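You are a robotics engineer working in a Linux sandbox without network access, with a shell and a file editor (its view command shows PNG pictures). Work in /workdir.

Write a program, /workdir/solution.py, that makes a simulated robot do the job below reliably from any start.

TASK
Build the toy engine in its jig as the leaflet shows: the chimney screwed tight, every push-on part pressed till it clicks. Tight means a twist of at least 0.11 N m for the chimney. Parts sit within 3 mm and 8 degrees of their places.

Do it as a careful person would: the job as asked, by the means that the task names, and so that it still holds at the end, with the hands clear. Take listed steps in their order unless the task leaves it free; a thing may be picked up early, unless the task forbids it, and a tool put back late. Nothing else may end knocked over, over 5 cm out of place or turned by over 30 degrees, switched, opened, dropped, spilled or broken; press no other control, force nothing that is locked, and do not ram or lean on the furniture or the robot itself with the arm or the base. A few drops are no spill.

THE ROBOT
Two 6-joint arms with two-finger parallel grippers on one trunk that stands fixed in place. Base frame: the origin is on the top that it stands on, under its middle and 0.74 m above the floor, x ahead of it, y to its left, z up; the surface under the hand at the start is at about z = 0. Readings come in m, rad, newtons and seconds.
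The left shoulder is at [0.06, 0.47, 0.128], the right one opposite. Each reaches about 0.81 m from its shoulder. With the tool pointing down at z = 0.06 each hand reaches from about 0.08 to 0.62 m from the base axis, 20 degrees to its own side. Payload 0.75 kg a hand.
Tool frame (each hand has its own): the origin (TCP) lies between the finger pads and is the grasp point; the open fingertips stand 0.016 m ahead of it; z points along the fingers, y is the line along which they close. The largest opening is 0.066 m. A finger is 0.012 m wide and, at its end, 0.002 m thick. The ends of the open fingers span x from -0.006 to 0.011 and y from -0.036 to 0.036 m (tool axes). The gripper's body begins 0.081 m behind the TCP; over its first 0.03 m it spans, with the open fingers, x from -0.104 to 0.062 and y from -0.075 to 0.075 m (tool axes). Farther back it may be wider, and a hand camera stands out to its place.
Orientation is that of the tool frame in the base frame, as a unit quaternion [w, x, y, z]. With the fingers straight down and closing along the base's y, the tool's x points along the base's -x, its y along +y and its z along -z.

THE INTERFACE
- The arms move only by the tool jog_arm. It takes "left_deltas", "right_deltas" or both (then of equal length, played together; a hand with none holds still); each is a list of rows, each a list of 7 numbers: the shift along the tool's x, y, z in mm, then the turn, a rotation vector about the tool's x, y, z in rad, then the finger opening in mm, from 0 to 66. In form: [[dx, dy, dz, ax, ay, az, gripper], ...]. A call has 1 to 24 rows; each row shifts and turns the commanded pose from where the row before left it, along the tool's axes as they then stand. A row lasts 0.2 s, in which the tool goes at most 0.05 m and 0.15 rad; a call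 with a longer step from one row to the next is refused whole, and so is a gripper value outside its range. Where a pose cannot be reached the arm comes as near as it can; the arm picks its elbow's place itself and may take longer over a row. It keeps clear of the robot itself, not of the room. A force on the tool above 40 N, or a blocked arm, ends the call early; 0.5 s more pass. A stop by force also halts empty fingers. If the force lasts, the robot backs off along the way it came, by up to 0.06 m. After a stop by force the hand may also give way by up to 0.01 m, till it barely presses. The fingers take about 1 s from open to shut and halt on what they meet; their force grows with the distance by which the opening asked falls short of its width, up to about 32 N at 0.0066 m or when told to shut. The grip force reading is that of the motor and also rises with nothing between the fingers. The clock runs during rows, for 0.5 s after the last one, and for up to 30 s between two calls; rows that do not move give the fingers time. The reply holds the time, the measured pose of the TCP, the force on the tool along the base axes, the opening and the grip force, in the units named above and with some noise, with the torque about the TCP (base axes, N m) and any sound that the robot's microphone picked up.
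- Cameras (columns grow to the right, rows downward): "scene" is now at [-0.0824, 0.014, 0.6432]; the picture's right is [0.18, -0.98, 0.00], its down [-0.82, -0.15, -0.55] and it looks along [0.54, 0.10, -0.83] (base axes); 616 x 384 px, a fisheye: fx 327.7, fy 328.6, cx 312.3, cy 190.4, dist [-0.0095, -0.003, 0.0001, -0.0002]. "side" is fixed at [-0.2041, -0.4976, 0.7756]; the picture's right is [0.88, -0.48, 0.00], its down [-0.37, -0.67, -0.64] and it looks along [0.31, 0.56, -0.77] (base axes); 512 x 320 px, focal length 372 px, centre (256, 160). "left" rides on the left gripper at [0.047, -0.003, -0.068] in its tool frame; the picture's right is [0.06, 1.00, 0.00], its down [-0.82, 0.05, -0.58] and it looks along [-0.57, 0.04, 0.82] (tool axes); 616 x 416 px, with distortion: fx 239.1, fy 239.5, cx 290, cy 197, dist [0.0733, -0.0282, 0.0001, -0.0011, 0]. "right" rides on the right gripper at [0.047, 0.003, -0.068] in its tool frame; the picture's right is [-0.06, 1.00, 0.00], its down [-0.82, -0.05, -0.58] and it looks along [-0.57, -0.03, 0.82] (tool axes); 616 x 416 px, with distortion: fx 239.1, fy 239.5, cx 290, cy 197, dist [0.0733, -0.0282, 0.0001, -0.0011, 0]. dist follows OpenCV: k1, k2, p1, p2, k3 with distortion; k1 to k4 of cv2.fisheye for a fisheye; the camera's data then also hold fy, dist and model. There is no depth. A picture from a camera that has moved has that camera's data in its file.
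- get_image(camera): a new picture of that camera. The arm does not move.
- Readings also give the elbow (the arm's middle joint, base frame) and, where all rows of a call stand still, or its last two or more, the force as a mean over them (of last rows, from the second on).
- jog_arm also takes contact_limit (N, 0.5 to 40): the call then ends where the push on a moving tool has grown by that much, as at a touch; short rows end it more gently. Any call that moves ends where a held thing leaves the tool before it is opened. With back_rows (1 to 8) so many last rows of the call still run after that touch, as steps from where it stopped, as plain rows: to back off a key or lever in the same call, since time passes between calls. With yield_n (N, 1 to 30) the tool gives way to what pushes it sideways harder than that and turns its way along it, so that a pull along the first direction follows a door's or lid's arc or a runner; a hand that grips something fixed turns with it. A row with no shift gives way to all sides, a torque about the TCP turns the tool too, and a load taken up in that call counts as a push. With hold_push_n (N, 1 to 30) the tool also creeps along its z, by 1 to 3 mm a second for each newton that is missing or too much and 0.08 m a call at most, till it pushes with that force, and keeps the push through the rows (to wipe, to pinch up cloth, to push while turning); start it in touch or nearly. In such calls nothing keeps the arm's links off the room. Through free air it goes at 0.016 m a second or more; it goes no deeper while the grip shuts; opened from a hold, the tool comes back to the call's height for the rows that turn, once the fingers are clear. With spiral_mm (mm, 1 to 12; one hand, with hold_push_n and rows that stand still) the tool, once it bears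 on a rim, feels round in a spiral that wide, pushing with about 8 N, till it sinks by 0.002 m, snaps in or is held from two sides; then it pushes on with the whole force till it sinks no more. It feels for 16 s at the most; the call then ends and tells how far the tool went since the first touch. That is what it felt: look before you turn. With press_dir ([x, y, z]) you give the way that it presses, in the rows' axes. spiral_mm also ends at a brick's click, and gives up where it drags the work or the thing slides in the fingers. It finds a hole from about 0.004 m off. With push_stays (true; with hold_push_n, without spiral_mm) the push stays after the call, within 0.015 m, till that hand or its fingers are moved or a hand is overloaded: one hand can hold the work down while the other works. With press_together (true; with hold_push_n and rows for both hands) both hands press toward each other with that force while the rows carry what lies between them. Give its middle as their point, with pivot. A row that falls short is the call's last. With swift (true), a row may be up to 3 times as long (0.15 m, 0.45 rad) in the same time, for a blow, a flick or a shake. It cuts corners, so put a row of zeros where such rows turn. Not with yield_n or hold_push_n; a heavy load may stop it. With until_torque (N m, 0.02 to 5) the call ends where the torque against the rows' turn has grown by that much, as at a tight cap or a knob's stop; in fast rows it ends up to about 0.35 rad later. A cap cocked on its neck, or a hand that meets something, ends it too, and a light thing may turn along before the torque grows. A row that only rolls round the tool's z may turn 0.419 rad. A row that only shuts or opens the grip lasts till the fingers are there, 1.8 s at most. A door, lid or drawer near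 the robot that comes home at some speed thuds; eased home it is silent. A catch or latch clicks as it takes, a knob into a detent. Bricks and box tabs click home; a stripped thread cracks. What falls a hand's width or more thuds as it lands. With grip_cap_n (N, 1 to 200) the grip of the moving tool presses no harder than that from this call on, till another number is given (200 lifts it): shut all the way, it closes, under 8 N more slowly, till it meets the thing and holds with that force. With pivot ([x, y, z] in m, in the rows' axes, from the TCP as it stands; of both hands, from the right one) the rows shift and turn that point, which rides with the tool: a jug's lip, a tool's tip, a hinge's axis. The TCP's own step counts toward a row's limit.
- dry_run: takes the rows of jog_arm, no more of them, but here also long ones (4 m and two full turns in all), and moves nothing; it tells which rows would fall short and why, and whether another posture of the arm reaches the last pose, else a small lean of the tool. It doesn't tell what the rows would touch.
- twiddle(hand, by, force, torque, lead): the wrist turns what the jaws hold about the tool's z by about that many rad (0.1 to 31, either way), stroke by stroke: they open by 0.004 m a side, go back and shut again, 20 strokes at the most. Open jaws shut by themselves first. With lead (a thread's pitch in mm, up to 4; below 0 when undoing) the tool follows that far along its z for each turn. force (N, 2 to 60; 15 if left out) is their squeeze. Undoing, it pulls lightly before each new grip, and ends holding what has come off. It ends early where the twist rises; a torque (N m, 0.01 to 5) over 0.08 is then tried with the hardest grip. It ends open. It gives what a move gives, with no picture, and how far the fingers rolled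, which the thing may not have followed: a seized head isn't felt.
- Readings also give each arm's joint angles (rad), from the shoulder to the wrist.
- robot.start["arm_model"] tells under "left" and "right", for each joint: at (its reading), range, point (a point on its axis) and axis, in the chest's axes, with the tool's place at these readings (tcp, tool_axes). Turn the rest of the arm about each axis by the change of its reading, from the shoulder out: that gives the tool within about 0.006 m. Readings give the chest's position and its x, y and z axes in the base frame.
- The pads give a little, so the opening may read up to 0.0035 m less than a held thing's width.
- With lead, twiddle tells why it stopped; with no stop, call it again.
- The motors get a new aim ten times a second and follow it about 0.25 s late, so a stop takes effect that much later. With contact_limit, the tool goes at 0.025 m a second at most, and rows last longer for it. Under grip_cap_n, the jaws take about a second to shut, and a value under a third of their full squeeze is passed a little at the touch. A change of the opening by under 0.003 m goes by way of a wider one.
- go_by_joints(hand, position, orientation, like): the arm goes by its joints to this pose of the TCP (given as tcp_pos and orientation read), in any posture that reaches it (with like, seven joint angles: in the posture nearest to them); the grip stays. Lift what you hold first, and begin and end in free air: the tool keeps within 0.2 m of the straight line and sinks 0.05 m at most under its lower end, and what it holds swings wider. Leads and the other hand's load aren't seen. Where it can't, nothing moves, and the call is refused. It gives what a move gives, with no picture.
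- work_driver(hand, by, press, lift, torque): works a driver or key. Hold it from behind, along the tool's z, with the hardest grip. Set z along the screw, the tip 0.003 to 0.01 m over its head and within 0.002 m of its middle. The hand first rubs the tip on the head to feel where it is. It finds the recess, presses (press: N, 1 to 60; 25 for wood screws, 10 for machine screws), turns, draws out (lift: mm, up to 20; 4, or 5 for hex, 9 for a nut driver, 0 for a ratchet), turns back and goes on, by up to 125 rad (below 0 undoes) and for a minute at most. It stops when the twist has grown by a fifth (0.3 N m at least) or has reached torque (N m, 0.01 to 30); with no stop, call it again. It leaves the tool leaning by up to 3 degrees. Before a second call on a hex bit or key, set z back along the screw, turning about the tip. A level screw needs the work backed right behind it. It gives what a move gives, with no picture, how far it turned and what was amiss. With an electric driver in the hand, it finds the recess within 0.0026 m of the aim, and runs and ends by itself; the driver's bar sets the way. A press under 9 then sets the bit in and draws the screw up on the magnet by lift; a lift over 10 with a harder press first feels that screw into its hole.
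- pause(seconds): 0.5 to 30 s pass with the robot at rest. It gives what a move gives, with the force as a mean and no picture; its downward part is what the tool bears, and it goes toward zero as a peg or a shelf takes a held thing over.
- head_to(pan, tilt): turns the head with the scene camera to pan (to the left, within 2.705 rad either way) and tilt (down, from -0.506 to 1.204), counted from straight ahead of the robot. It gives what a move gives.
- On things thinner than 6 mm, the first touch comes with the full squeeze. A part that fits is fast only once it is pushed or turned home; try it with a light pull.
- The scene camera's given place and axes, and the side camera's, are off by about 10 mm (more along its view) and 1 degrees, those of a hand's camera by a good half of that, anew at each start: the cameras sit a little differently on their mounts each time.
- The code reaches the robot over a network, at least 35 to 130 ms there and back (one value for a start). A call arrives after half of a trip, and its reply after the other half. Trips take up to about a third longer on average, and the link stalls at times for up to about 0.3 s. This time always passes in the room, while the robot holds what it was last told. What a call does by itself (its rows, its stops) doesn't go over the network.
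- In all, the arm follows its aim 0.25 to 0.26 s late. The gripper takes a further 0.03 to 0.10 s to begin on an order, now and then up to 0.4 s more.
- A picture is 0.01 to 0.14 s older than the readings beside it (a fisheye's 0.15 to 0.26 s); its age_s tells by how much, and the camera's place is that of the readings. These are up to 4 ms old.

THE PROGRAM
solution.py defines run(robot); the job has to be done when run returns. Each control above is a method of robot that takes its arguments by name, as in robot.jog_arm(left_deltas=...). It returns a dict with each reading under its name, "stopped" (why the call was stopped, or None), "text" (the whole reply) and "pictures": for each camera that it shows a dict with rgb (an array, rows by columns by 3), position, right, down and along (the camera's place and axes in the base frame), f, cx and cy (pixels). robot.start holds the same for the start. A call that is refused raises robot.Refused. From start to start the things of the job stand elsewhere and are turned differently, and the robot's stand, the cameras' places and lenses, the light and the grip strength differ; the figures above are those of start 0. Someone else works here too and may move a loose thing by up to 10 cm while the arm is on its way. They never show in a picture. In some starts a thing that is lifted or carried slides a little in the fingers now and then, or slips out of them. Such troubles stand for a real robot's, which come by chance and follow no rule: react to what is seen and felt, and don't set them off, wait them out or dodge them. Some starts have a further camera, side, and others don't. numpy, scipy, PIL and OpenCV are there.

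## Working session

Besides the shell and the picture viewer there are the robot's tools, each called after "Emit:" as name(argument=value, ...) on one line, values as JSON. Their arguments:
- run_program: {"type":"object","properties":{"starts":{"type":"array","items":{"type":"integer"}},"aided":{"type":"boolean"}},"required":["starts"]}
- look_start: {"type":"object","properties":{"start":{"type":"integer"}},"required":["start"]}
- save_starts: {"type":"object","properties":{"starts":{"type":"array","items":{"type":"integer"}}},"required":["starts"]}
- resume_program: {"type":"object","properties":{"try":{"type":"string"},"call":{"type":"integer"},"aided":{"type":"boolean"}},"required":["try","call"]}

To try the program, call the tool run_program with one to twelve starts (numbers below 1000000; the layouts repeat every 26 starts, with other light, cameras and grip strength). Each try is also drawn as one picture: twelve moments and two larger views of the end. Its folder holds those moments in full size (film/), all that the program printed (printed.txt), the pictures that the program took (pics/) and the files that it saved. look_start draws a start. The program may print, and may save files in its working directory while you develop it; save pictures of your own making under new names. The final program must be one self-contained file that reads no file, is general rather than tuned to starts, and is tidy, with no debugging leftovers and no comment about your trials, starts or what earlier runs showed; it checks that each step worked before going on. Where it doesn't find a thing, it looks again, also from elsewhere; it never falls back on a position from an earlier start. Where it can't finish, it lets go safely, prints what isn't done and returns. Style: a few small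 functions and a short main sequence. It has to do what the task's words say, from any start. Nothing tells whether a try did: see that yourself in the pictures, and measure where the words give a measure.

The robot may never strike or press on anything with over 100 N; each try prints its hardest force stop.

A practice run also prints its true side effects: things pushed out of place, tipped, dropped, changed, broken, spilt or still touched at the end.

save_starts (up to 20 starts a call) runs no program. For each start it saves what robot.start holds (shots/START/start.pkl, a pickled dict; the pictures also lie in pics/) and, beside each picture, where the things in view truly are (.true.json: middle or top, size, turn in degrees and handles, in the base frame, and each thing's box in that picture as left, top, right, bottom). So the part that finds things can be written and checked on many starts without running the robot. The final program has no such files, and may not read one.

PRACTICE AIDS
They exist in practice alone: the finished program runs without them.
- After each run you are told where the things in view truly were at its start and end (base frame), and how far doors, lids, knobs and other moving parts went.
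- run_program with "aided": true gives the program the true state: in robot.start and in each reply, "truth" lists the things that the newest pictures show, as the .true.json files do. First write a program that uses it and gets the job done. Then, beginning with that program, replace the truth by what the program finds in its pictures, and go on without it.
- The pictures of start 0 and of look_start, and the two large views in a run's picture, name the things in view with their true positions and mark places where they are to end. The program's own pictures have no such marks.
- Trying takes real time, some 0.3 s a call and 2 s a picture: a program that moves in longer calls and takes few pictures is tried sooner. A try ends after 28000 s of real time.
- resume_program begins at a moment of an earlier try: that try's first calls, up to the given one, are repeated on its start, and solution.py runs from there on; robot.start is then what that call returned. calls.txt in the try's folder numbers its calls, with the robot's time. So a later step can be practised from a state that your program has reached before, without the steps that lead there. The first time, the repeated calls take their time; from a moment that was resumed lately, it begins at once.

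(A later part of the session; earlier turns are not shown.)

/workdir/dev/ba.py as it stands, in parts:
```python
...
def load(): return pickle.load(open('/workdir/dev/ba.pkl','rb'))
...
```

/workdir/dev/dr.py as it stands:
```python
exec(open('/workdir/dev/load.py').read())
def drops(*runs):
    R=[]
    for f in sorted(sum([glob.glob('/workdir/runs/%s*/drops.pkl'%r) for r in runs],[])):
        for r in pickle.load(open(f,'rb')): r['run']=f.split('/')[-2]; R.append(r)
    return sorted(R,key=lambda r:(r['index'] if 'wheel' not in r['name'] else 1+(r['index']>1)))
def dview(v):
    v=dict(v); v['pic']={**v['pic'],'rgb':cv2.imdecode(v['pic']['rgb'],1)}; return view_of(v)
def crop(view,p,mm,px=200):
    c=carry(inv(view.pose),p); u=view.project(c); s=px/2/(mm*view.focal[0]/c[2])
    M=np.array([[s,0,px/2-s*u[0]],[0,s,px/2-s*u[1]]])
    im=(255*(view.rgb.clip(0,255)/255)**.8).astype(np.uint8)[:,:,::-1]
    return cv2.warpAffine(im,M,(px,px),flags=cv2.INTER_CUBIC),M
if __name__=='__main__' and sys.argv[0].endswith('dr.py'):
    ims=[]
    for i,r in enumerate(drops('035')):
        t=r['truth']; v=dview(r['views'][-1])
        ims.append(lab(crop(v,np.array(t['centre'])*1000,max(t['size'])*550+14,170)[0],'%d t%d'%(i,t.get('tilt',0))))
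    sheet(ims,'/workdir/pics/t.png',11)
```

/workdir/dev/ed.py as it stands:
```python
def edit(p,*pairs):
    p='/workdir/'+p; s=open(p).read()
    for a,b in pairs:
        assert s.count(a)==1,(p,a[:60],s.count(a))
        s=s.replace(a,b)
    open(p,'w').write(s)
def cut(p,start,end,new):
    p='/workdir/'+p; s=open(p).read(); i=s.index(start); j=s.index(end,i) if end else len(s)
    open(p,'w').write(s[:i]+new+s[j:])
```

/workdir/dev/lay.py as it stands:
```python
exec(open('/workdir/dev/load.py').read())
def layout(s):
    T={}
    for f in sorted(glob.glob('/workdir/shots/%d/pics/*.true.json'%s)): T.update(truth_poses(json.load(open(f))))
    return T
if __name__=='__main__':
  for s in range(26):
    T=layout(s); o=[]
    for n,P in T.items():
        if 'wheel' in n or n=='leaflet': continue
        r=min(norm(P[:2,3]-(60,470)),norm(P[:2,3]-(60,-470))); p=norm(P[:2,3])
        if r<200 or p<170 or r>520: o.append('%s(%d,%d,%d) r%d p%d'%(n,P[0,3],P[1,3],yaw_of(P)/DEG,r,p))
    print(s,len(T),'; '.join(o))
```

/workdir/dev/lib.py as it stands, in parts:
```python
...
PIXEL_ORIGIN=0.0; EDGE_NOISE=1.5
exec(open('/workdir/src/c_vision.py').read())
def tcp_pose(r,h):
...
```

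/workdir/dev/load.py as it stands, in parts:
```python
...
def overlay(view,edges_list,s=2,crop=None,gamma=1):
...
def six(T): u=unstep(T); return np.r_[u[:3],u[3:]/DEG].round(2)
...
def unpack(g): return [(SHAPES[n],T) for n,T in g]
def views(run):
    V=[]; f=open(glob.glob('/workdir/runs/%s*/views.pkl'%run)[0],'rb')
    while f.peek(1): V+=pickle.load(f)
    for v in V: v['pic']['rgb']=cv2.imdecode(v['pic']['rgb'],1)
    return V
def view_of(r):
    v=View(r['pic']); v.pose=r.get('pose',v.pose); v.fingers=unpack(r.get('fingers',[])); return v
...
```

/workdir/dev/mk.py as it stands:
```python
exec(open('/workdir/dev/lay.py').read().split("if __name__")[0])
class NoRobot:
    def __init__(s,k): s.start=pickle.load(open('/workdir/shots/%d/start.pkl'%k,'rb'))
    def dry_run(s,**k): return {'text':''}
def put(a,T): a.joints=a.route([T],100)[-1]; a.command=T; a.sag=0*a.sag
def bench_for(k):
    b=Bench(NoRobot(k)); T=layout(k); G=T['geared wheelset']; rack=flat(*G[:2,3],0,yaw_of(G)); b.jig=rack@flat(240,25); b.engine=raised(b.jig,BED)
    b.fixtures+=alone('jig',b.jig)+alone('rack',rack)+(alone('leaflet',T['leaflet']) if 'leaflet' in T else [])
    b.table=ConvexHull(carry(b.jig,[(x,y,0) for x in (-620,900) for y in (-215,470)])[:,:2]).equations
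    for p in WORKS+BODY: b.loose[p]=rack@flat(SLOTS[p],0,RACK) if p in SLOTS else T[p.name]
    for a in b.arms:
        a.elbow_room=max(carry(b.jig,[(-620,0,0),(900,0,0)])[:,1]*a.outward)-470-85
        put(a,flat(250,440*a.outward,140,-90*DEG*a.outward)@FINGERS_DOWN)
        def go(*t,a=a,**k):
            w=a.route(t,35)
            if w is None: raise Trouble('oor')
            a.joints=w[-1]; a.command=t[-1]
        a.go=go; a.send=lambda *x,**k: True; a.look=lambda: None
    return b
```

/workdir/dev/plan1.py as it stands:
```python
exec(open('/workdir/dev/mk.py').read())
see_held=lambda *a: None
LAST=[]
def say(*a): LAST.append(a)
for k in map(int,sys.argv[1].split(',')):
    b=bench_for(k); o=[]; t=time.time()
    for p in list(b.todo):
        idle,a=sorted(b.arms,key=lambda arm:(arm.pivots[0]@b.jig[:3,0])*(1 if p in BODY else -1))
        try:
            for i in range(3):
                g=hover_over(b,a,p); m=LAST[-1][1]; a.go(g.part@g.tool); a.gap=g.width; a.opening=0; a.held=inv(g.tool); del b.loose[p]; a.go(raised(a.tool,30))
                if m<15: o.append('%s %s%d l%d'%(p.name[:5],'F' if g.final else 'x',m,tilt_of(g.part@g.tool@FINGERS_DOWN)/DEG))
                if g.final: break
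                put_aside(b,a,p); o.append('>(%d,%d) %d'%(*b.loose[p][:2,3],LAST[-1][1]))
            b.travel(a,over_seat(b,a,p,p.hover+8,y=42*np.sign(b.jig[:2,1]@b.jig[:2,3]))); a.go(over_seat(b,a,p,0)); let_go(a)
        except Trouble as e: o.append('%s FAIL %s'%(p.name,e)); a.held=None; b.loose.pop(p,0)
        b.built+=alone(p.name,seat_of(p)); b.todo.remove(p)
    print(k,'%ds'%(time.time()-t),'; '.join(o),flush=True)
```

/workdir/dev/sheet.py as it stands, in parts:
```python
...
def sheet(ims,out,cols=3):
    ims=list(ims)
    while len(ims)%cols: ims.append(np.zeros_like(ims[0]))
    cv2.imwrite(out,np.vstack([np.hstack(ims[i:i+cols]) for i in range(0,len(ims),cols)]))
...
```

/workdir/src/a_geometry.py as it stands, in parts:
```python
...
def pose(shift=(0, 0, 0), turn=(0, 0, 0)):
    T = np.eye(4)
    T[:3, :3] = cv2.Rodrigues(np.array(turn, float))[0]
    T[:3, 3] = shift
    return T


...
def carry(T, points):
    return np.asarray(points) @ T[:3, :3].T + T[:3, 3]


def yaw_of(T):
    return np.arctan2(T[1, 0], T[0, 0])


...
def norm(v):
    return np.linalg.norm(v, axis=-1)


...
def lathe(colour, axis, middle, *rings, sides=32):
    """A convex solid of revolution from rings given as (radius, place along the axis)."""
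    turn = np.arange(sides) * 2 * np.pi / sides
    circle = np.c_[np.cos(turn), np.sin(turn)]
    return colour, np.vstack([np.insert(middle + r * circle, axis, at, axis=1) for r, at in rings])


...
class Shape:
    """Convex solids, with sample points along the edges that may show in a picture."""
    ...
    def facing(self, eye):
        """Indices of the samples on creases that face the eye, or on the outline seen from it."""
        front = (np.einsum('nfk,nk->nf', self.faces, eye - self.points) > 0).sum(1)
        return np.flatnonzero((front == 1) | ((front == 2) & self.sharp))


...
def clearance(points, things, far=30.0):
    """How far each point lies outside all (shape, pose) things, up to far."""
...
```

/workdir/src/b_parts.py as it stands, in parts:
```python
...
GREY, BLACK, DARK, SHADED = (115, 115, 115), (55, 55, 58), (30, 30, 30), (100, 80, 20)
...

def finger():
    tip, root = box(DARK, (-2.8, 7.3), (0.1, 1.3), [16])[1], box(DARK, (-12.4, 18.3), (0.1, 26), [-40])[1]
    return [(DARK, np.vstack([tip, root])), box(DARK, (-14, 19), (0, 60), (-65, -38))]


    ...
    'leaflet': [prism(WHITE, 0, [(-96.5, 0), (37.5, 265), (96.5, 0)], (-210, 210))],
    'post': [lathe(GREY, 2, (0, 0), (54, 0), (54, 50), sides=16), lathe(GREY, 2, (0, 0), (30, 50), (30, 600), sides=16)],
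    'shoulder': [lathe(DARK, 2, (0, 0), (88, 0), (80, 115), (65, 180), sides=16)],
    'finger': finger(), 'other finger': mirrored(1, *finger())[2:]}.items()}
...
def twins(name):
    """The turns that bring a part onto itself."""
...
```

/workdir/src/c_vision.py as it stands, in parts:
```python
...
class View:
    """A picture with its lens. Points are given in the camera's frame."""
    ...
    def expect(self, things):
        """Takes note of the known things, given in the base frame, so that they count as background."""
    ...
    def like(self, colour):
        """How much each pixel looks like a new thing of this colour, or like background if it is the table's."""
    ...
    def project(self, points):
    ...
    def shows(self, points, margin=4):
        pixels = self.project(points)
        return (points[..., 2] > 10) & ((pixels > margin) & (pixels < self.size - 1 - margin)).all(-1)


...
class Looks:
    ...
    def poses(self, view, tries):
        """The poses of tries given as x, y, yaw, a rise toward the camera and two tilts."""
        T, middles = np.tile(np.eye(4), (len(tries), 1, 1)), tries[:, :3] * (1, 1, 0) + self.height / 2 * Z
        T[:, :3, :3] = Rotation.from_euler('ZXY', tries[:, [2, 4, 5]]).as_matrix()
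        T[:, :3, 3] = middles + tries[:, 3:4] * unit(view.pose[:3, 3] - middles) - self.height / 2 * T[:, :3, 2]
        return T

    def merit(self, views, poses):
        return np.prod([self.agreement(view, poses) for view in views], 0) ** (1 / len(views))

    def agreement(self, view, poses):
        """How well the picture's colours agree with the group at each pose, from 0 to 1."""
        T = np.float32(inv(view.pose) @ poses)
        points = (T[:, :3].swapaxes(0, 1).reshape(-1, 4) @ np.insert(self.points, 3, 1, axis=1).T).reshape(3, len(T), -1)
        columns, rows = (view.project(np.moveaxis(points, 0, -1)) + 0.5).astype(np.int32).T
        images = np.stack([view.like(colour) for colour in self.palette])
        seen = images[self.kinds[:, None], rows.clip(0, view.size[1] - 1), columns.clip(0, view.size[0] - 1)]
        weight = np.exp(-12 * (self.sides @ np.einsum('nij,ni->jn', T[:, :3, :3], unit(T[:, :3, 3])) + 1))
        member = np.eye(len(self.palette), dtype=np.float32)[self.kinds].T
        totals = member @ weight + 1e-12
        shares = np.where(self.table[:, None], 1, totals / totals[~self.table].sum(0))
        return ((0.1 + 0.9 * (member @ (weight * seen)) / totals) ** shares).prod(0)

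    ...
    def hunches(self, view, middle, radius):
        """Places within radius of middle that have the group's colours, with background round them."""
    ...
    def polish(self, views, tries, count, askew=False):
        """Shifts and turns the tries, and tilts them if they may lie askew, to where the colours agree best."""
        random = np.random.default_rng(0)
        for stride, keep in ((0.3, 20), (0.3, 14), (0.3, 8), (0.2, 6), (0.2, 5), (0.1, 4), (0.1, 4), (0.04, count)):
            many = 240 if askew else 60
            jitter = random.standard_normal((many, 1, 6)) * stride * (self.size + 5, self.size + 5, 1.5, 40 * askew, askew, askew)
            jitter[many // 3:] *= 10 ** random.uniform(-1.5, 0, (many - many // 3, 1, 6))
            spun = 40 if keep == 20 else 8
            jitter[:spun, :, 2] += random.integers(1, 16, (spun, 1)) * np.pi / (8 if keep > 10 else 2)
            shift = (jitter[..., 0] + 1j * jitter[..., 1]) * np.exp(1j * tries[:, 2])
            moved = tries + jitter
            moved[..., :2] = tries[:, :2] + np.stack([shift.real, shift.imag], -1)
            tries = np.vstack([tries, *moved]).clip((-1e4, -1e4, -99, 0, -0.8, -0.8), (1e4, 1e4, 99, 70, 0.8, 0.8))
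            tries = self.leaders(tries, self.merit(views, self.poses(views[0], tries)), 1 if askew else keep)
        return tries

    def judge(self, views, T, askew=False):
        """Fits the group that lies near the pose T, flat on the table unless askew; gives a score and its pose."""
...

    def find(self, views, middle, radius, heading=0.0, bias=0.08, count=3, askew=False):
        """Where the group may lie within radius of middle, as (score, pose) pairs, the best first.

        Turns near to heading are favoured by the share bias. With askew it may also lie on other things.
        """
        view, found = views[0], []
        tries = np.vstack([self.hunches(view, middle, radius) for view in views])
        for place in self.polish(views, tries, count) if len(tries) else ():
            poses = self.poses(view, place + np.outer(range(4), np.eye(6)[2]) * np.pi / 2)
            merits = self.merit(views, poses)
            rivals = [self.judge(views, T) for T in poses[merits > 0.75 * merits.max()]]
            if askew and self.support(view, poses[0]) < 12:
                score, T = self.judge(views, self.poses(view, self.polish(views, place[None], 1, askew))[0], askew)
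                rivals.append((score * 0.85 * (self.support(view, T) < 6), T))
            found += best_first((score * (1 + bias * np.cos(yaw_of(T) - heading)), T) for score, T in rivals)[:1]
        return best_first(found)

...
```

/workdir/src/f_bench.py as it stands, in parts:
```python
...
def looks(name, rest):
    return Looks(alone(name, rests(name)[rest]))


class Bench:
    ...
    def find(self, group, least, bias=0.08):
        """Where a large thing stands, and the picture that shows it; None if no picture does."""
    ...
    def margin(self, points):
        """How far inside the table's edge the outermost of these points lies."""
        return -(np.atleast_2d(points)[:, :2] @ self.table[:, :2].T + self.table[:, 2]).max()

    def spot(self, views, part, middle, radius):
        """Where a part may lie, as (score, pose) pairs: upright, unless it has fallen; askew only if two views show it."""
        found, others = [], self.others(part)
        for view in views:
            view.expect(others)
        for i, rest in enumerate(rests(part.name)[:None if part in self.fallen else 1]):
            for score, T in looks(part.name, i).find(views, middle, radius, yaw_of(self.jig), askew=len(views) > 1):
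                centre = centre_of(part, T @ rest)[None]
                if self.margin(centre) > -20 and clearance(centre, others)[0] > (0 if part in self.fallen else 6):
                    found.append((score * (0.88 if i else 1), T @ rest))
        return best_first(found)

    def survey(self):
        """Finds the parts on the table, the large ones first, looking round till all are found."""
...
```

```bash
cd /workdir && cat > dev/sv.py <<'EOF'
# survey on the recorded scene pictures: sv.py run_glob
exec(open('/workdir/dev/mk.py').read())
for d in sorted(glob.glob('/workdir/runs/%s'%sys.argv[1]))[int(sys.argv[2])::2]:
    k=int(d.split('start')[-1]); rec=[v for v in views(d.split('/')[-1]) if v['pic'].get('model')=='fisheye' and any(f['group'][0][0]=='footplate' for f in v['fits'])]
    if not rec: continue
    t0=time.time(); b=bench_for(k%26); true=dict(b.loose); S={}; v=view_of(rec[0])
    st=pickle.load(open(sorted(glob.glob(d+'/ck_*.pkl'),key=lambda f:int(f.split('_')[-1][:-4]))[0],'rb'))[1]
    b.jig,b.table,b.fixtures=st['jig'],st['table'],unpack(st['fixtures']); b.loose={(WORKS+BODY)[i]:T for i,T in st['loose'].items() if (WORKS+BODY)[i] in SLOTS}
    b.head_views=lambda: [v]
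    def say(*a):
        if a[0]=='survey': S[a[1]]=a[2]
    b.survey(); o=[]
    for p in WORKS+BODY:
        if p in SLOTS: continue
        e=norm(gap(true[p],b.loose[p])[:2]) if p in b.loose else -1
        a=min(norm(gap(true[p],T)[3:]) for T in b.loose[p]@twins(p.name))/DEG if p in b.loose else 0
        o.append('%s %.2f%s'%(p.name[:4],S.get(p.name,0),'' if 0<=e<14 and a<15 else ' [e%d a%d]'%(e,a)))
    print(k,' '.join(o),'%ds'%(time.time()-t0),flush=True)
EOF
(python dev/sv.py '034*' 0 >/tmp/a.txt 2>&1 & python dev/sv.py '034*' 1 >/tmp/b.txt 2>&1; wait); cat /tmp/a.txt /tmp/b.txt; python dev/plan1.py 0,3,24
```

```text
27 chas 0.37 moto 0.23 weig 0.44 cell 0.34 foot 0.47 boil 0.30 chim 0.11 [e482 a2] dome 0.00 [e-1 a0] head 0.47 [e2 a67] bunk 0.26 cab 0.38 roof 0.78 16s
29 chas 0.37 moto 0.05 [e-1 a0] weig 0.34 cell 0.39 foot 0.48 boil 0.31 [e77 a2] chim 0.54 dome 0.00 [e-1 a0] head 0.50 [e1 a108] bunk 0.33 cab 0.36 roof 0.77 14s
31 chas 0.34 moto 0.12 [e167 a66] weig 0.13 [e355 a13] cell 0.26 foot 0.53 boil 0.31 chim 0.18 [e502 a1] dome 0.77 head 0.02 [e-1 a0] bunk 0.29 cab 0.30 roof 0.82 13s
33 chas 0.41 moto 0.21 weig 0.37 cell 0.20 foot 0.48 boil 0.32 chim 0.15 [e521 a2] dome 0.00 [e-1 a0] head 0.56 [e2 a79] bunk 0.30 cab 0.37 roof 0.75 14s
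35 chas 0.48 moto 0.05 [e-1 a0] weig 0.52 cell 0.38 foot 0.46 boil 0.30 chim 0.15 [e450 a0] dome 0.00 [e-1 a0] head 0.42 [e0 a32] bunk 0.28 cab 0.32 roof 0.70 15s
37 chas 0.43 moto 0.17 weig 0.32 cell 0.33 foot 0.50 boil 0.32 chim 0.18 [e378 a1] dome 0.00 [e-1 a0] head 0.47 [e5 a16] bunk 0.31 cab 0.39 roof 0.75 13s
28 chas 0.30 moto 0.30 weig 0.38 cell 0.33 foot 0.51 boil 0.22 chim 0.53 dome 0.64 head 0.47 [e2 a86] bunk 0.34 cab 0.29 roof 0.00 [e-1 a0] 14s
30 chas 0.40 moto 0.19 weig 0.37 cell 0.32 foot 0.56 boil 0.32 chim 0.14 [e393 a1] dome 0.73 head 0.47 [e2 a74] bunk 0.28 cab 0.31 roof 0.79 15s
32 chas 0.35 moto 0.06 [e-1 a0] weig 0.30 cell 0.35 foot 0.45 boil 0.32 chim 0.13 [e535 a2] dome 0.15 [e188 a1] head 0.45 bunk 0.12 [e153 a3] cab 0.38 roof 0.76 14s
34 chas 0.39 moto 0.05 [e-1 a0] weig 0.46 cell 0.36 foot 0.44 boil 0.32 chim 0.17 [e480 a0] dome 0.72 head 0.42 [e3 a79] bunk 0.34 cab 0.34 roof 0.75 13s
36 chas 0.33 moto 0.20 weig 0.36 cell 0.23 foot 0.46 boil 0.34 chim 0.15 [e373 a0] dome 0.73 head 0.44 [e8 a85] bunk 0.33 cab 0.35 roof 0.68 16s
0 45s cell F11 l21
3 48s 
24 55s chass F3 l0; cell x-5 l29; >(175,250) 7
```

```bash
cd /workdir && for k in 27 29 32 35; do grep -h "survey" runs/034_start$k/log.txt | head -12 | awk '{printf "%s %s (%s %s %s); ", substr($3,1,4),$4,$5,$6,$7}'; echo; done; cat > dev/t8.py <<'EOF'
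exec(open('/workdir/dev/mk.py').read())
ims=[]
for k in (27,35):
    d='034_start%d'%k; rec=[v for v in views(d) if v['pic'].get('model')=='fisheye' and any(f['group'][0][0]=='footplate' for f in v['fits'])]
    v=view_of(rec[0]); im=overlay(v,[],1.6).copy()
    for n,T in layout(k%26).items():
        if n in('chimney','dome','motor'): cv2.circle(im,tuple((v.project(carry(inv(v.pose),T[:3,3]+8*Z))*1.6).astype(int).tolist()),22,(0,255,0))
    ims.append(im)
sheet(ims,'/workdir/pics/t.png',1)
EOF
python dev/t8.py
```

```text
foot 0.48 ([ 47.97 -243.28); chas 0.36 ([ 42.76 244.18); boil 0.3 ([ 136.18 -153.37); cab 0.37 ([ 206.2 -302.61); roof 0.75 ([ 362.4 -164.23); bunk 0.32 ([ 333.57 -237.38); chim 0.34 ([314.06 -64.27 0.); moto 0.3 ([ 254.75 104.84); weig 0.18 ([ 222.38 249.04); cell 0.27 ([208.25 329.96 0.); dome 0.68 ([ 264.23 -111.99); head 0.47 ([ 135.59 -249.57); 
foot 0.46 ([ 43.73 -267.55); chas 0.36 ([ 13.32 146.06); boil 0.24 ([ 138.68 -232.44); cab 0.36 ([ 195.61 -330.61); roof 0.78 ([ 298.56 -152.85); bunk 0.37 ([ 278.25 -262.37); chim 0.4 ([ 105.71 -138.02); moto 0.39 ([344.83 54.76 -0.1); weig 0.3 ([ 315.04 229.05); cell 0.29 ([296.59 293.22 0.); dome 0.59 ([326.36 -76.04 0.); head 0.48 ([ 236.32 -168.09); 
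foot 0.42 ([ 49.64 -150.63); chas 0.31 ([ 7.48 161.22); boil 0.3 ([ 164.41 -186.92); cab 0.38 ([ 125.9 -323.83); roof 0.73 ([ 308.35 -205.59); bunk 0.25 ([ 286.84 -300.27); chim 0.36 ([ 235.61 -158.27); moto 0.31 ([311.59 154.09 -0.1); weig 0.21 ([ 306.06 254.07); cell 0.32 ([225.59 371.67 0.); dome 0.59 ([ 324.34 -108.42); head 0.36 ([ 141.29 -269.15); 
foot 0.46 ([ 23.99 -175.33); chas 0.43 ([ -4.71 169.19); boil 0.3 ([ 137.59 -174.98); cab 0.35 ([ 163.53 -297.24); roof 0.68 ([ 341.79 -159.45); bunk 0.3 ([ 329.21 -283.65); chim 0.4 ([ 241.94 -26.17); moto 0.36 ([325.27 70.87 -0.1); weig 0.2 ([ 321.18 222.05); cell 0.3 ([370.83 229.6 0.); dome 0.65 ([ 285.64 -95.92); head 0.36 ([ 255.78 -256.84); 
```

View /workdir/pics/t.png

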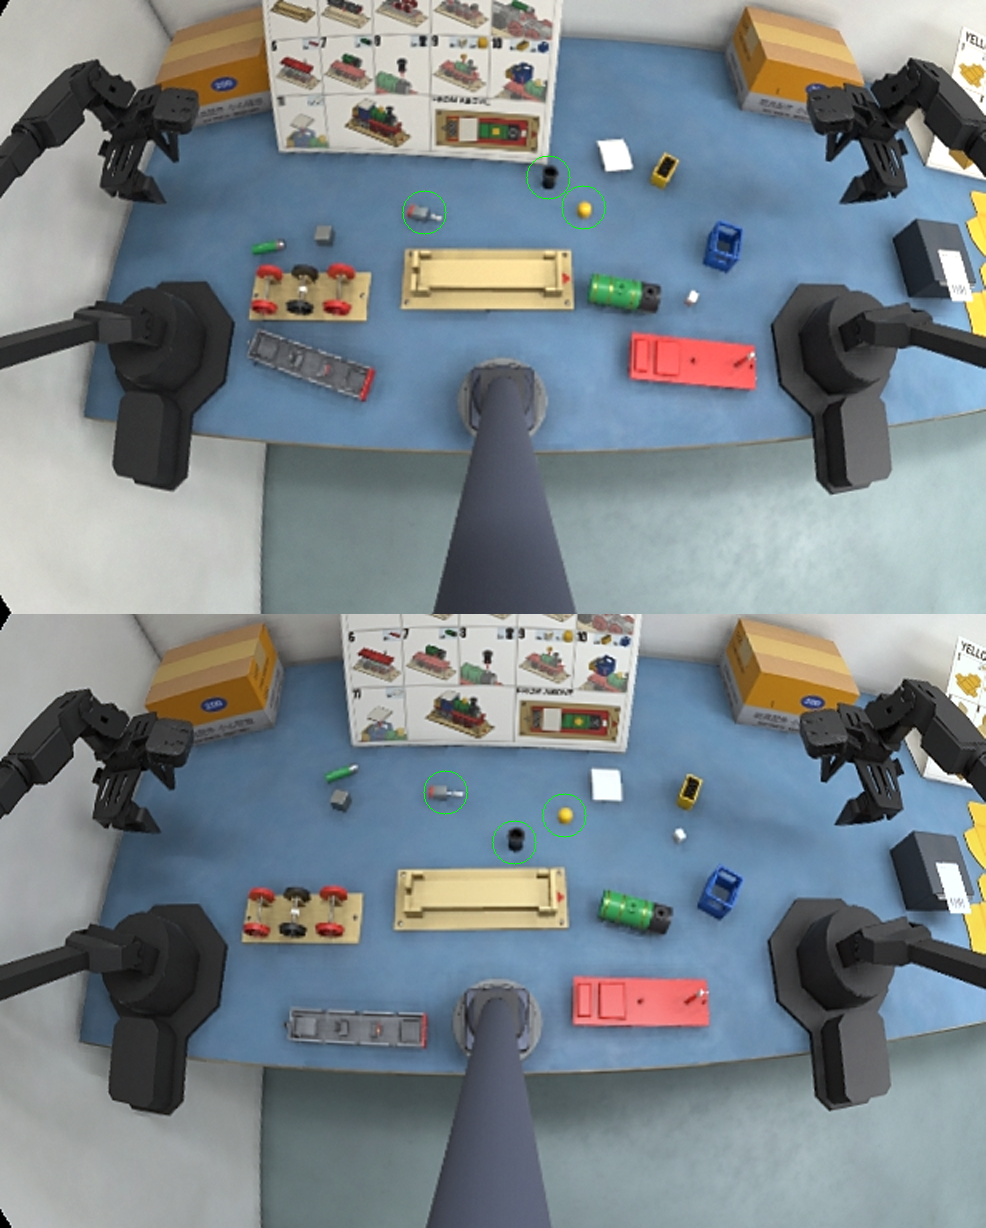

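```bash
cd /workdir && grep -n "def hunches" -A16 dev/src_old3/c_vision.py | head -40; cat > dev/t8.py <<'EOF'
exec(open('/workdir/dev/mk.py').read())
for k in (27,35):
    d='034_start%d'%k; rec=[v for v in views(d) if v['pic'].get('model')=='fisheye' and any(f['group'][0][0]=='footplate' for f in v['fits'])]
    v=view_of(rec[0]); b=bench_for(k%26); v.expect(b.fixtures)
    for n,T in layout(k%26).items():
        if n in('chimney','dome','motor'):
            L=looks(n,0); H=L.hunches(v,b.jig[:3,3],520); dd=norm(H[:,:2]-T[:2,3]); P=L.polish([v],H,5)
            print(k,n,len(H),dd.argmin(),dd.min().round(),L.merit([v],L.poses(v,P)),norm(P[:,:2]-T[:2,3]).round(),L.merit([v],L.poses(v,L.polish([v],np.array([[*T[:2,3],yaw_of(T),0,0,0]]),1))))
EOF
python dev/t8.py
```

```text
27 motor 24 11 9.0 [0.36 0.35 0.34 0.33] [378. 300. 272. 297.] [0.51]
27 chimney 24 3 2.0 [0.58 0.53 0.52 0.52] [  1. 510. 526. 393.] [0.59]
27 dome 24 0 3.0 [0.85 0.54 0.44 0.4 ] [  2.  15. 122. 128.] [0.85]
35 motor 24 23 9.0 [0.36 0.35 0.35 0.34] [  2. 334. 214. 242.] [0.35]
35 chimney 24 0 4.0 [0.77 0.64 0.58 0.57] [  1. 452. 414. 446.] [0.78]
35 dome 24 0 1.0 [0.86 0.53 0.39 0.37] [  0.  11. 178. 186.] [0.83]
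```

```bash
cd /workdir && cat > dev/t8.py <<'EOF'
exec(open('/workdir/dev/mk.py').read())
ims=[]
for k in (35,):
    d='034_start%d'%k; rec=[v for v in views(d) if v['pic'].get('model')=='fisheye' and any(f['group'][0][0]=='footplate' for f in v['fits'])]
    v=view_of(rec[0]); b=bench_for(k%26)
    st=pickle.load(open(sorted(glob.glob('runs/'+d+'/ck_*.pkl'),key=lambda f:int(f.split('_')[-1][:-4]))[0],'rb'))[1]
    b.jig,b.table,b.fixtures=st['jig'],st['table'],unpack(st['fixtures']); v.expect(b.fixtures); print([(n,six(T)) for n,T in st['fixtures']])
    for n,T in layout(k%26).items():
        if n in('chimney','dome','motor'):
            L=looks(n,0); print(n,[(round(s,2),norm(P[:2,3]-T[:2,3]).round(),b.margin(P[:3,3]).round(),clearance(P[None,:3,3],b.fixtures)) for s,P in L.find([v],b.jig[:3,3],520)])
    for c in (TABLE,STEEL,BLACK,YELLOW): ims.append(cv2.cvtColor((v.like(c)*255).astype(np.uint8),cv2.COLOR_GRAY2BGR))
sheet(ims,'/workdir/pics/t.png',2)
EOF
python dev/t8.py
```

```text
[('post', array([0., 0., 0., 0., 0., 0.])), ('shoulder', array([ 60.09, 470.09,   0.  ,   0.  ,   0.  ,   0.  ])), ('shoulder', array([  59.91, -469.91,    0.  ,    0.  ,    0.  ,    0.  ])), ('jig', array([164.72,  19.96,   0.39,  -0.05,   0.02, -89.79])), ('leaflet', array([516.11,   7.31,   0.  ,  -0.  ,  -0.  , -92.72])), ('rack', array([139.91, 260.88,   0.  ,  -0.  ,  -0.  , -90.01]))]
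motor [(np.float64(0.06), np.float64(213.0), np.float64(305.0), array([30.])), (np.float64(0.05), np.float64(242.0), np.float64(306.0), array([30.])), (np.float64(0.0), np.float64(2.0), np.float64(308.0), array([30.]))]
chimney [(np.float64(0.15), np.float64(451.0), np.float64(196.0), array([15.91])), (np.float64(0.06), np.float64(455.0), np.float64(201.0), array([17.33])), (np.float64(0.0), np.float64(1.0), np.float64(294.0), array([30.]))]
dome [(np.float64(0.19), np.float64(181.0), np.float64(321.0), array([30.])), (np.float64(0.0), np.float64(0.0), np.float64(336.0), array([30.])), (np.float64(0.0), np.float64(11.0), np.float64(325.0), array([30.]))]
```

View /workdir/pics/t.png

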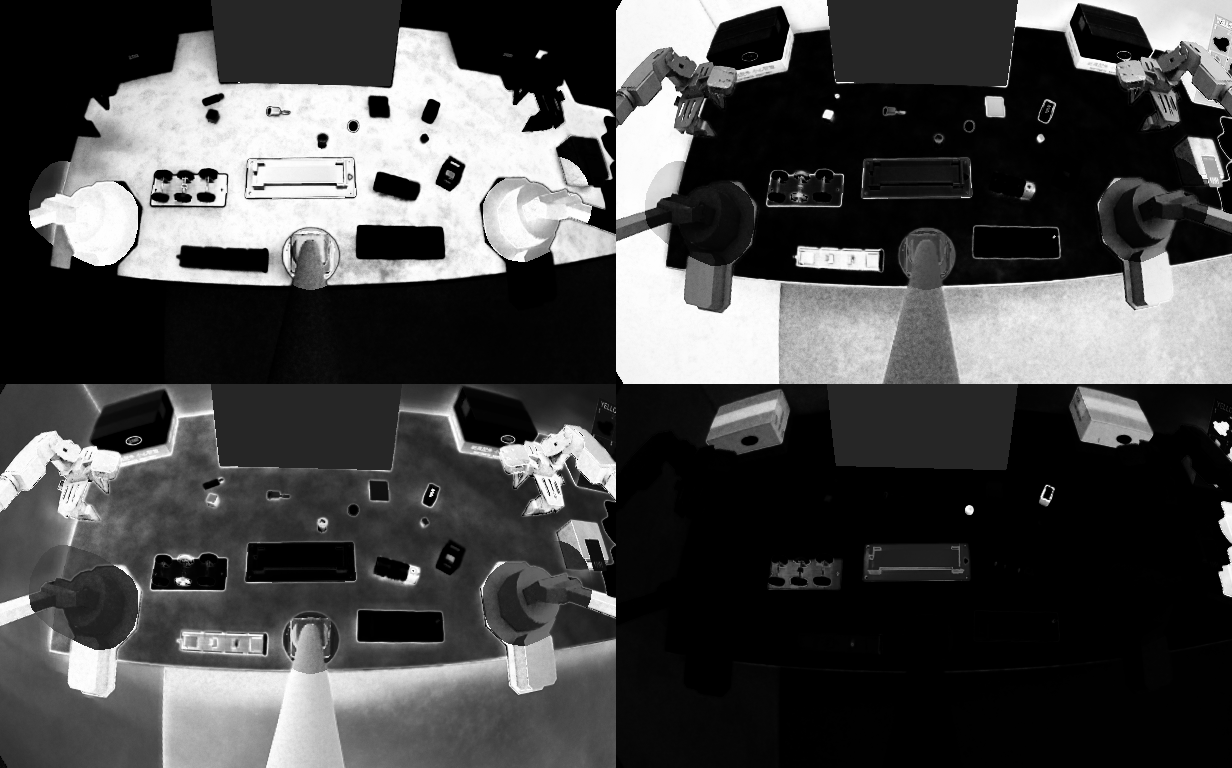

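```bash
cd /workdir && cat > dev/t8.py <<'EOF'
exec(open('/workdir/dev/dr.py').read())
def post(x): return Shape([lathe(GREY,2,(0,0),(54,0),(54,12),sides=16),lathe(GREY,2,(0,0),(40,12),(40,55),sides=16),(GREY,np.vstack([lathe(GREY,2,(0,0),(24,50),sides=16)[1],lathe(GREY,2,(x,0),(24,400),sides=16)[1]]))],6)
st=pickle.load(open('shots/0/start.pkl','rb')); R=drops('035'); ims=[]
for v in (View(st['pictures']['side']),dview(R[3]['views'][1]),dview(R[1]['views'][0]),dview(R[3]['views'][0])):
    im=overlay(v,[],1,None,.7).copy()
    for x,c in((-100,(0,255,0)),):
        S=post(x); P=carry(inv(v.pose),S.points[S.facing(v.pose[:3,3])])
        for p in v.project(P[v.shows(P)]): cv2.circle(im,tuple(p.astype(int).tolist()),0,c)
    t=np.zeros((416,616,3),np.uint8); t[:im.shape[0],:im.shape[1]]=im; ims.append(t)
sheet(ims,'/workdir/pics/t.png',2)
EOF
python dev/t8.py
```

```text
(no output)
```

View /workdir/pics/t.png

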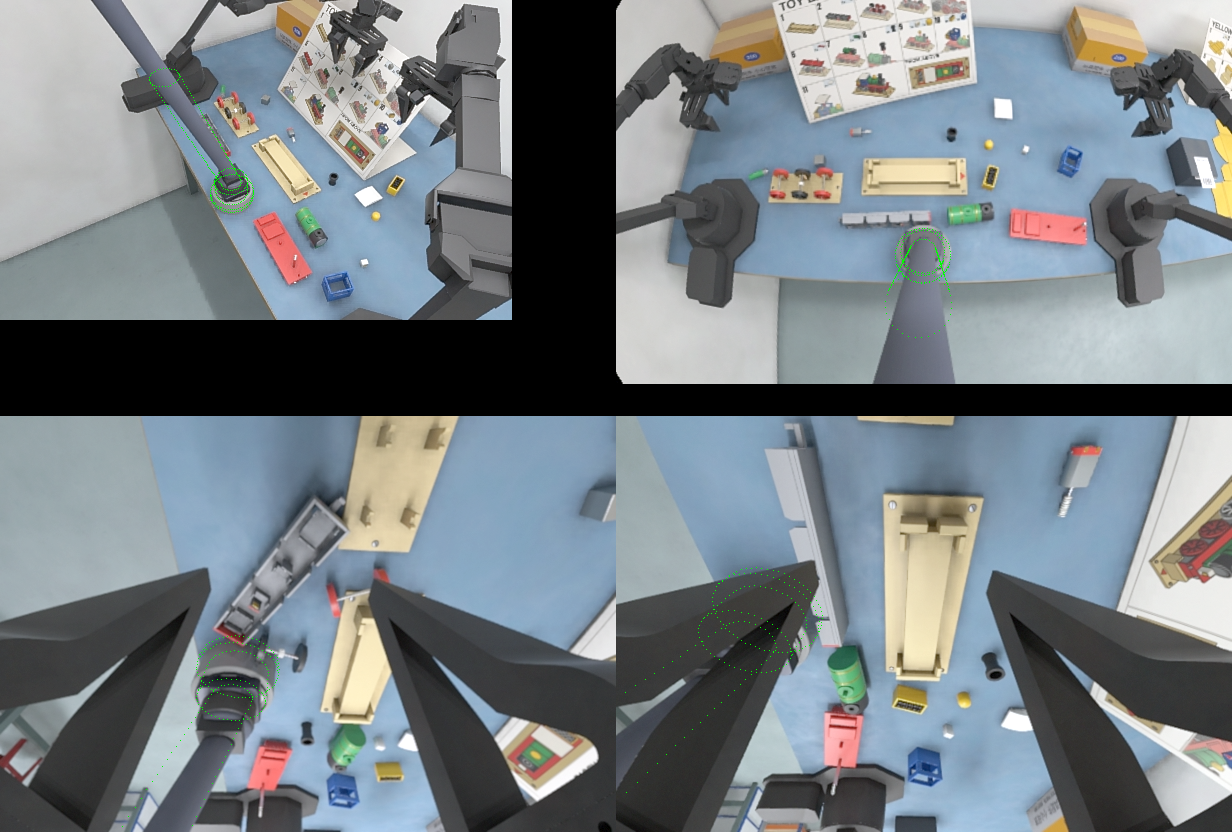

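```bash
cd /workdir && python - <<'EOF'
exec(open('dev/ed.py').read())
edit('src/b_parts.py',("""    'post': [lathe(GREY, 2, (0, 0), (54, 0), (54, 50), sides=16), lathe(GREY, 2, (0, 0), (30, 50), (30, 600), sides=16)],
""","""    'post': post(),
"""),
('''def finger():''','''def post():
    pole = np.vstack([lathe(GREY, 2, (x, 0), (24, z), sides=16)[1] for x, z in ((0, 90), (-80, 420))])
    return [lathe(GREY, 2, (0, 0), (54, 0), (54, 50), sides=16), lathe(GREY, 2, (0, 0), (32, 50), (32, 100), sides=16), (GREY, pole)]


def finger():'''))
EOF
(python dev/sv.py '034*' 0 >/tmp/a.txt 2>&1 & python dev/sv.py '034*' 1 >/tmp/b.txt 2>&1; wait); cat /tmp/a.txt /tmp/b.txt
```

```text
27 chas 0.37 moto 0.35 weig 0.44 cell 0.34 foot 0.47 boil 0.30 chim 0.38 dome 0.75 head 0.47 [e2 a67] bunk 0.26 cab 0.38 roof 0.78 14s
29 chas 0.38 moto 0.35 weig 0.34 cell 0.39 foot 0.48 boil 0.31 [e77 a2] chim 0.54 dome 0.70 head 0.50 [e1 a108] bunk 0.33 cab 0.36 roof 0.78 14s
31 chas 0.34 moto 0.34 weig 0.34 [e6 a31] cell 0.26 foot 0.53 boil 0.31 chim 0.45 dome 0.77 head 0.52 bunk 0.29 cab 0.30 roof 0.84 14s
33 chas 0.41 moto 0.33 weig 0.37 cell 0.20 foot 0.48 boil 0.32 chim 0.55 dome 0.57 head 0.56 [e2 a79] bunk 0.30 cab 0.37 roof 0.76 16s
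35 chas 0.48 moto 0.34 weig 0.52 cell 0.38 foot 0.46 boil 0.30 chim 0.53 dome 0.71 head 0.42 [e0 a32] bunk 0.28 cab 0.32 roof 0.70 16s
37 chas 0.43 moto 0.07 [e-1 a0] weig 0.32 cell 0.33 foot 0.50 boil 0.32 chim 0.52 dome 0.74 head 0.47 [e5 a16] bunk 0.31 cab 0.39 roof 0.79 15s
28 chas 0.29 moto 0.30 weig 0.38 cell 0.33 foot 0.51 boil 0.29 chim 0.53 dome 0.64 head 0.47 [e2 a86] bunk 0.34 cab 0.29 roof 0.78 15s
30 chas 0.40 moto 0.38 weig 0.37 cell 0.32 foot 0.56 boil 0.32 chim 0.49 dome 0.73 head 0.47 [e2 a74] bunk 0.28 cab 0.31 roof 0.81 14s
32 chas 0.35 moto 0.06 [e-1 a0] weig 0.30 cell 0.35 foot 0.45 boil 0.32 chim 0.13 [e535 a2] dome 0.65 head 0.45 bunk 0.12 [e153 a3] cab 0.38 roof 0.76 13s
34 chas 0.39 moto 0.30 weig 0.50 cell 0.36 foot 0.44 boil 0.32 chim 0.59 dome 0.72 head 0.42 [e3 a79] bunk 0.34 cab 0.34 roof 0.75 13s
36 chas 0.33 moto 0.35 weig 0.36 cell 0.23 foot 0.46 boil 0.31 chim 0.56 dome 0.73 head 0.44 [e8 a85] bunk 0.33 cab 0.35 roof 0.68 14s
```

```bash
cd /workdir && cat > dev/t8.py <<'EOF'
exec(open('/workdir/dev/mk.py').read())
ims=[]
for k in (32,37):
    d='034_start%d'%k; rec=[v for v in views(d) if v['pic'].get('model')=='fisheye' and any(f['group'][0][0]=='footplate' for f in v['fits'])]
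    v=view_of(rec[0]); b=bench_for(k%26)
    st=pickle.load(open(sorted(glob.glob('runs/'+d+'/ck_*.pkl'),key=lambda f:int(f.split('_')[-1][:-4]))[0],'rb'))[1]
    b.jig,b.table,b.fixtures=st['jig'],st['table'],unpack(st['fixtures']); v.expect(b.fixtures)
    for n,T in layout(k%26).items():
        if n in('chimney','bunker','motor'):
            L=looks(n,0); H=L.hunches(v,b.jig[:3,3],520); dd=norm(H[:,:2]-T[:2,3]); P=L.polish([v],H,5)
            print(k,n,len(H),dd.argmin(),dd.min().round(),L.merit([v],L.poses(v,P)),norm(P[:,:2]-T[:2,3]).round(),L.merit([v],L.poses(v,L.polish([v],np.array([[*T[:2,3],yaw_of(T),0,0,0]]),1))),[(round(float(s),2),int(norm(P[:2,3]-T[:2,3]))) for s,P in L.find([v],b.jig[:3,3],520)])
    im=overlay(v,[],1).copy()
    for p in v.project(carry(inv(v.pose),looks('motor',0).hunches(v,b.jig[:3,3],520)[:,:3]*(1,1,0))): cv2.circle(im,tuple(p.astype(int).tolist()),4,(0,255,0))
    ims+=[im,cv2.cvtColor((v.like(STEEL)*255).astype(np.uint8),cv2.COLOR_GRAY2BGR)]
sheet(ims,'/workdir/pics/t.png',2)
EOF
python dev/t8.py
```

```text
32 motor 24 10 9.0 [0.36 0.35 0.33 0.32] [341. 379. 373. 108.] [0.53] [(0.08, 377), (0.07, 340), (0.06, 373)]
32 chimney 24 0 3.0 [0.8  0.66 0.62 0.61] [  1. 532. 574. 535.] [0.81] [(0.5, 2), (0.13, 536), (0.06, 575)]
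32 bunker 24 0 7.0 [0.38 0.37 0.36 0.35] [585. 155. 572. 690.] [0.36] [(0.12, 153), (0.1, 582), (0.1, 571)]
37 motor 24 10 7.0 [0.37 0.34 0.33 0.32] [274. 243.  11. 256.] [0.57] [(0.1, 272), (0.08, 243), (0.05, 12)]
37 chimney 24 0 8.0 [0.75 0.65 0.63 0.61] [  6. 377. 519. 490.] [0.74] [(0.52, 4), (0.16, 378), (0.1, 521)]
37 bunker 24 0 6.0 [0.46 0.39 0.37 0.36] [  6. 527. 163. 513.] [0.46] [(0.31, 7), (0.11, 525), (0.1, 162)]
```

View /workdir/pics/t.png

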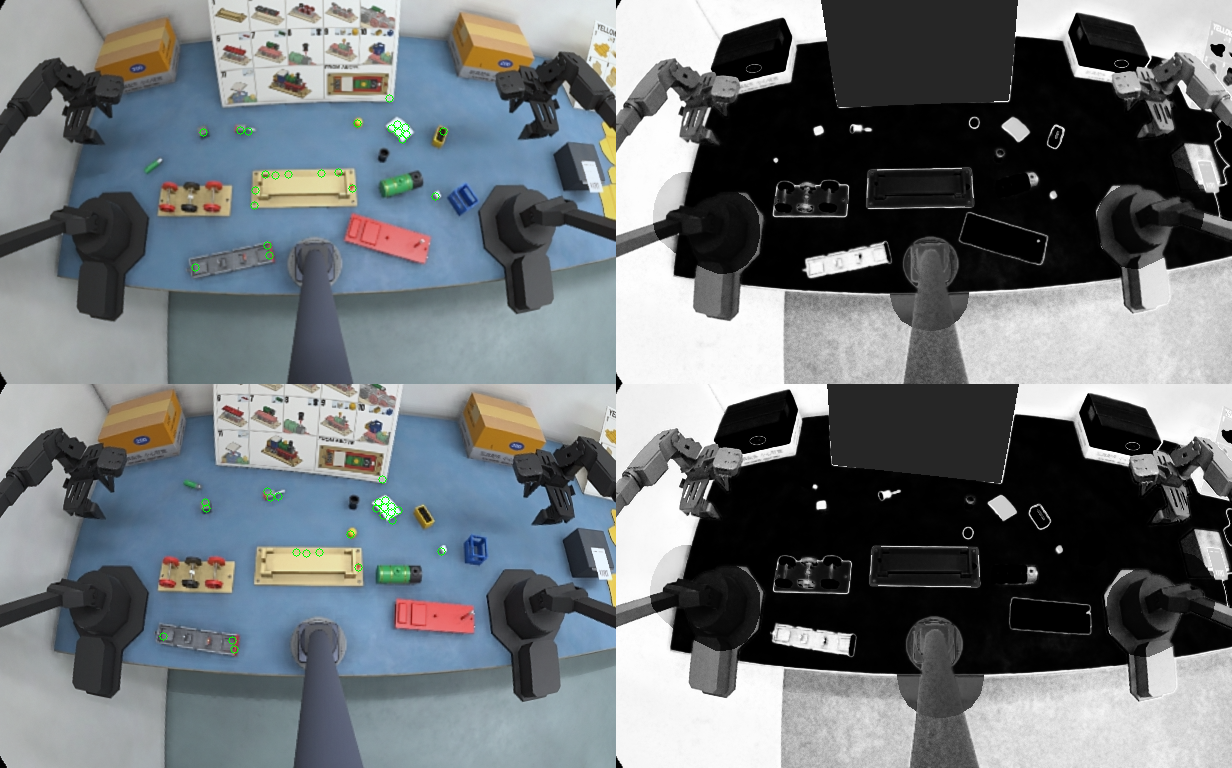

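```bash
cd /workdir && python - <<'EOF'
exec(open('dev/ed.py').read())
cut('src/c_vision.py','        for stride, keep in ((0.3, 20)','            shift = (jitter','''        for stride, keep, spun in ((0.25, 20, 240), (0.25, 14, 60), (0.2, 10, 60), (0.2, 8, 10), (0.1, 7, 10), (0.1, 6, 0), (0.04, count, 0)):
            many = 400 if askew else 80
            jitter = stride * random.standard_normal((spun + many, 1, 6)) * (self.size + 5, self.size + 5, 1.5, 40 * askew, askew, askew)
            jitter[:spun, :, 2] += random.integers(1, 16, (spun, 1)) * np.pi / (8 if keep > 8 else 2)
            jitter[spun + many // 3:] *= 10 ** random.uniform(-1.5, 0, (many - many // 3, 1, 6))
''')
edit('src/c_vision.py',("bias=0.08, count=3,","bias=0.08, count=4,"))
edit('src/f_bench.py',("askew=len(views) > 1):\n                centre","count=6 // len(views), askew=len(views) > 1):\n                centre"))
EOF
(python dev/sv.py '034*' 0 >/tmp/a.txt 2>&1 & python dev/sv.py '034*' 1 >/tmp/b.txt 2>&1; wait); cat /tmp/a.txt /tmp/b.txt
```

```text
27 chas 0.37 moto 0.35 weig 0.47 cell 0.35 foot 0.47 boil 0.30 chim 0.38 dome 0.76 head 0.48 bunk 0.27 cab 0.37 roof 0.79 43s
29 chas 0.38 moto 0.35 weig 0.36 cell 0.40 foot 0.50 boil 0.30 [e77 a0] chim 0.55 dome 0.70 head 0.53 [e1 a89] bunk 0.33 cab 0.38 roof 0.78 47s
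31 chas 0.34 moto 0.35 weig 0.35 cell 0.24 foot 0.52 boil 0.31 chim 0.44 dome 0.74 head 0.48 [e2 a16] bunk 0.29 cab 0.29 roof 0.84 48s
33 chas 0.41 moto 0.33 weig 0.37 cell 0.20 foot 0.48 boil 0.32 chim 0.53 dome 0.58 head 0.57 [e2 a85] bunk 0.30 cab 0.36 roof 0.77 33s
35 chas 0.48 moto 0.33 weig 0.52 cell 0.36 foot 0.46 boil 0.30 chim 0.53 dome 0.71 head 0.42 [e0 a32] bunk 0.27 cab 0.32 roof 0.70 52s
37 chas 0.43 moto 0.27 weig 0.29 cell 0.33 foot 0.50 boil 0.32 chim 0.53 dome 0.75 head 0.47 [e5 a17] bunk 0.31 cab 0.40 roof 0.79 54s
28 chas 0.30 moto 0.30 weig 0.38 cell 0.33 foot 0.51 boil 0.30 chim 0.52 dome 0.66 head 0.46 [e2 a82] bunk 0.33 cab 0.31 roof 0.78 43s
30 chas 0.41 moto 0.37 weig 0.32 cell 0.31 foot 0.56 boil 0.32 chim 0.51 dome 0.73 head 0.47 [e2 a76] bunk 0.28 cab 0.31 roof 0.80 48s
32 chas 0.35 moto 0.30 weig 0.30 cell 0.35 foot 0.44 boil 0.32 chim 0.14 [e536 a1] dome 0.67 head 0.45 bunk 0.12 [e158 a5] cab 0.38 roof 0.75 49s
34 chas 0.39 moto 0.30 weig 0.50 cell 0.36 foot 0.44 boil 0.32 chim 0.59 dome 0.71 head 0.45 [e2 a94] bunk 0.34 cab 0.34 roof 0.75 27s
36 chas 0.33 moto 0.35 weig 0.29 cell 0.23 foot 0.44 boil 0.31 chim 0.55 dome 0.74 head 0.40 [e9 a109] bunk 0.33 cab 0.35 roof 0.69 50s
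```

```bash
cd /workdir && python - <<'EOF'
exec(open('dev/ed.py').read())
edit('src/c_vision.py',
("""        return np.prod([self.agreement(view, poses) for view in views], 0) ** (1 / len(views))

    def agreement(self, view, poses):
        \"\"\"How well the picture's colours agree with the group at each pose, from 0 to 1.\"\"\"
""","""        \"\"\"How well the pictures' colours agree with the group at each pose, from 0 to 1.\"\"\"
        batches, merits = np.array_split(poses, len(poses) // 100 + 1), 1
        for view in views:
            images = np.stack([view.like(colour) for colour in self.palette])
            merits = merits * np.concatenate([self.agreement(view, images, batch) for batch in batches])
        return merits ** (1 / len(views))

    def agreement(self, view, images, poses):
"""),
("""        images = np.stack([view.like(colour) for colour in self.palette])
        seen = images""","        seen = images"))
EOF
cat > dev/t8.py <<'EOF'
exec(open('/workdir/dev/mk.py').read())
ims=[]
for k in (32,):
    d='034_start%d'%k; rec=[v for v in views(d) if v['pic'].get('model')=='fisheye' and any(f['group'][0][0]=='footplate' for f in v['fits'])]
    v=view_of(rec[0]); b=bench_for(k%26)
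    st=pickle.load(open(sorted(glob.glob('runs/'+d+'/ck_*.pkl'),key=lambda f:int(f.split('_')[-1][:-4]))[0],'rb'))[1]
    b.jig,b.table,b.fixtures=st['jig'],st['table'],unpack(st['fixtures']); v.expect(b.fixtures)
    n='bunker'; T=layout(k%26)[n]; print(six(T)); L=looks(n,0); t=time.time(); H=L.hunches(v,b.jig[:3,3],520); print(time.time()-t); P=L.polish([v],H,6); print(time.time()-t)
    print(P[:,:3],L.merit([v],L.poses(v,P)))
    P=L.polish([v],np.array([[*T[:2,3],yaw_of(T),0,0,0]]),1); print(P,L.merit([v],L.poses(v,P)),L.judge([v],L.poses(v,P)[0])[0],L.palette,np.bincount(L.kinds))
    exec(open('/workdir/dev/dr.py').read().split("if __name__")[0].split('\n',1)[1])
    im,M=crop(v,T[:3,3]+12*Z,45,300); ims=[im]+[cv2.cvtColor(cv2.warpAffine((v.like(c)*255).astype(np.uint8),M,(300,300),flags=0),cv2.COLOR_GRAY2BGR) for c in L.palette]
sheet(ims,'/workdir/pics/t.png',4)
EOF
python dev/t8.py
```

```text
[ 285. -300.    0.   -0.   -0. -118.]
0.1376020908355713
0.4674396514892578
[[ 115.39  260.2     2.75]
 [ 230.87 -153.6     1.16]
 [ 169.53  259.75    2.99]
 [  90.67  363.06    2.04]
 [   5.02  367.54    3.71]
 [ 148.26  415.96   -0.43]] [0.38 0.37 0.36 0.36 0.34 0.34]
[[ 287.98 -301.18   -2.12    0.      0.      0.  ]] [0.37] 0.20367937005957695 [[ 30.  30.  30.]
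 [105. 138. 168.]
 [235. 190.  50.]] [296 130 150]
```

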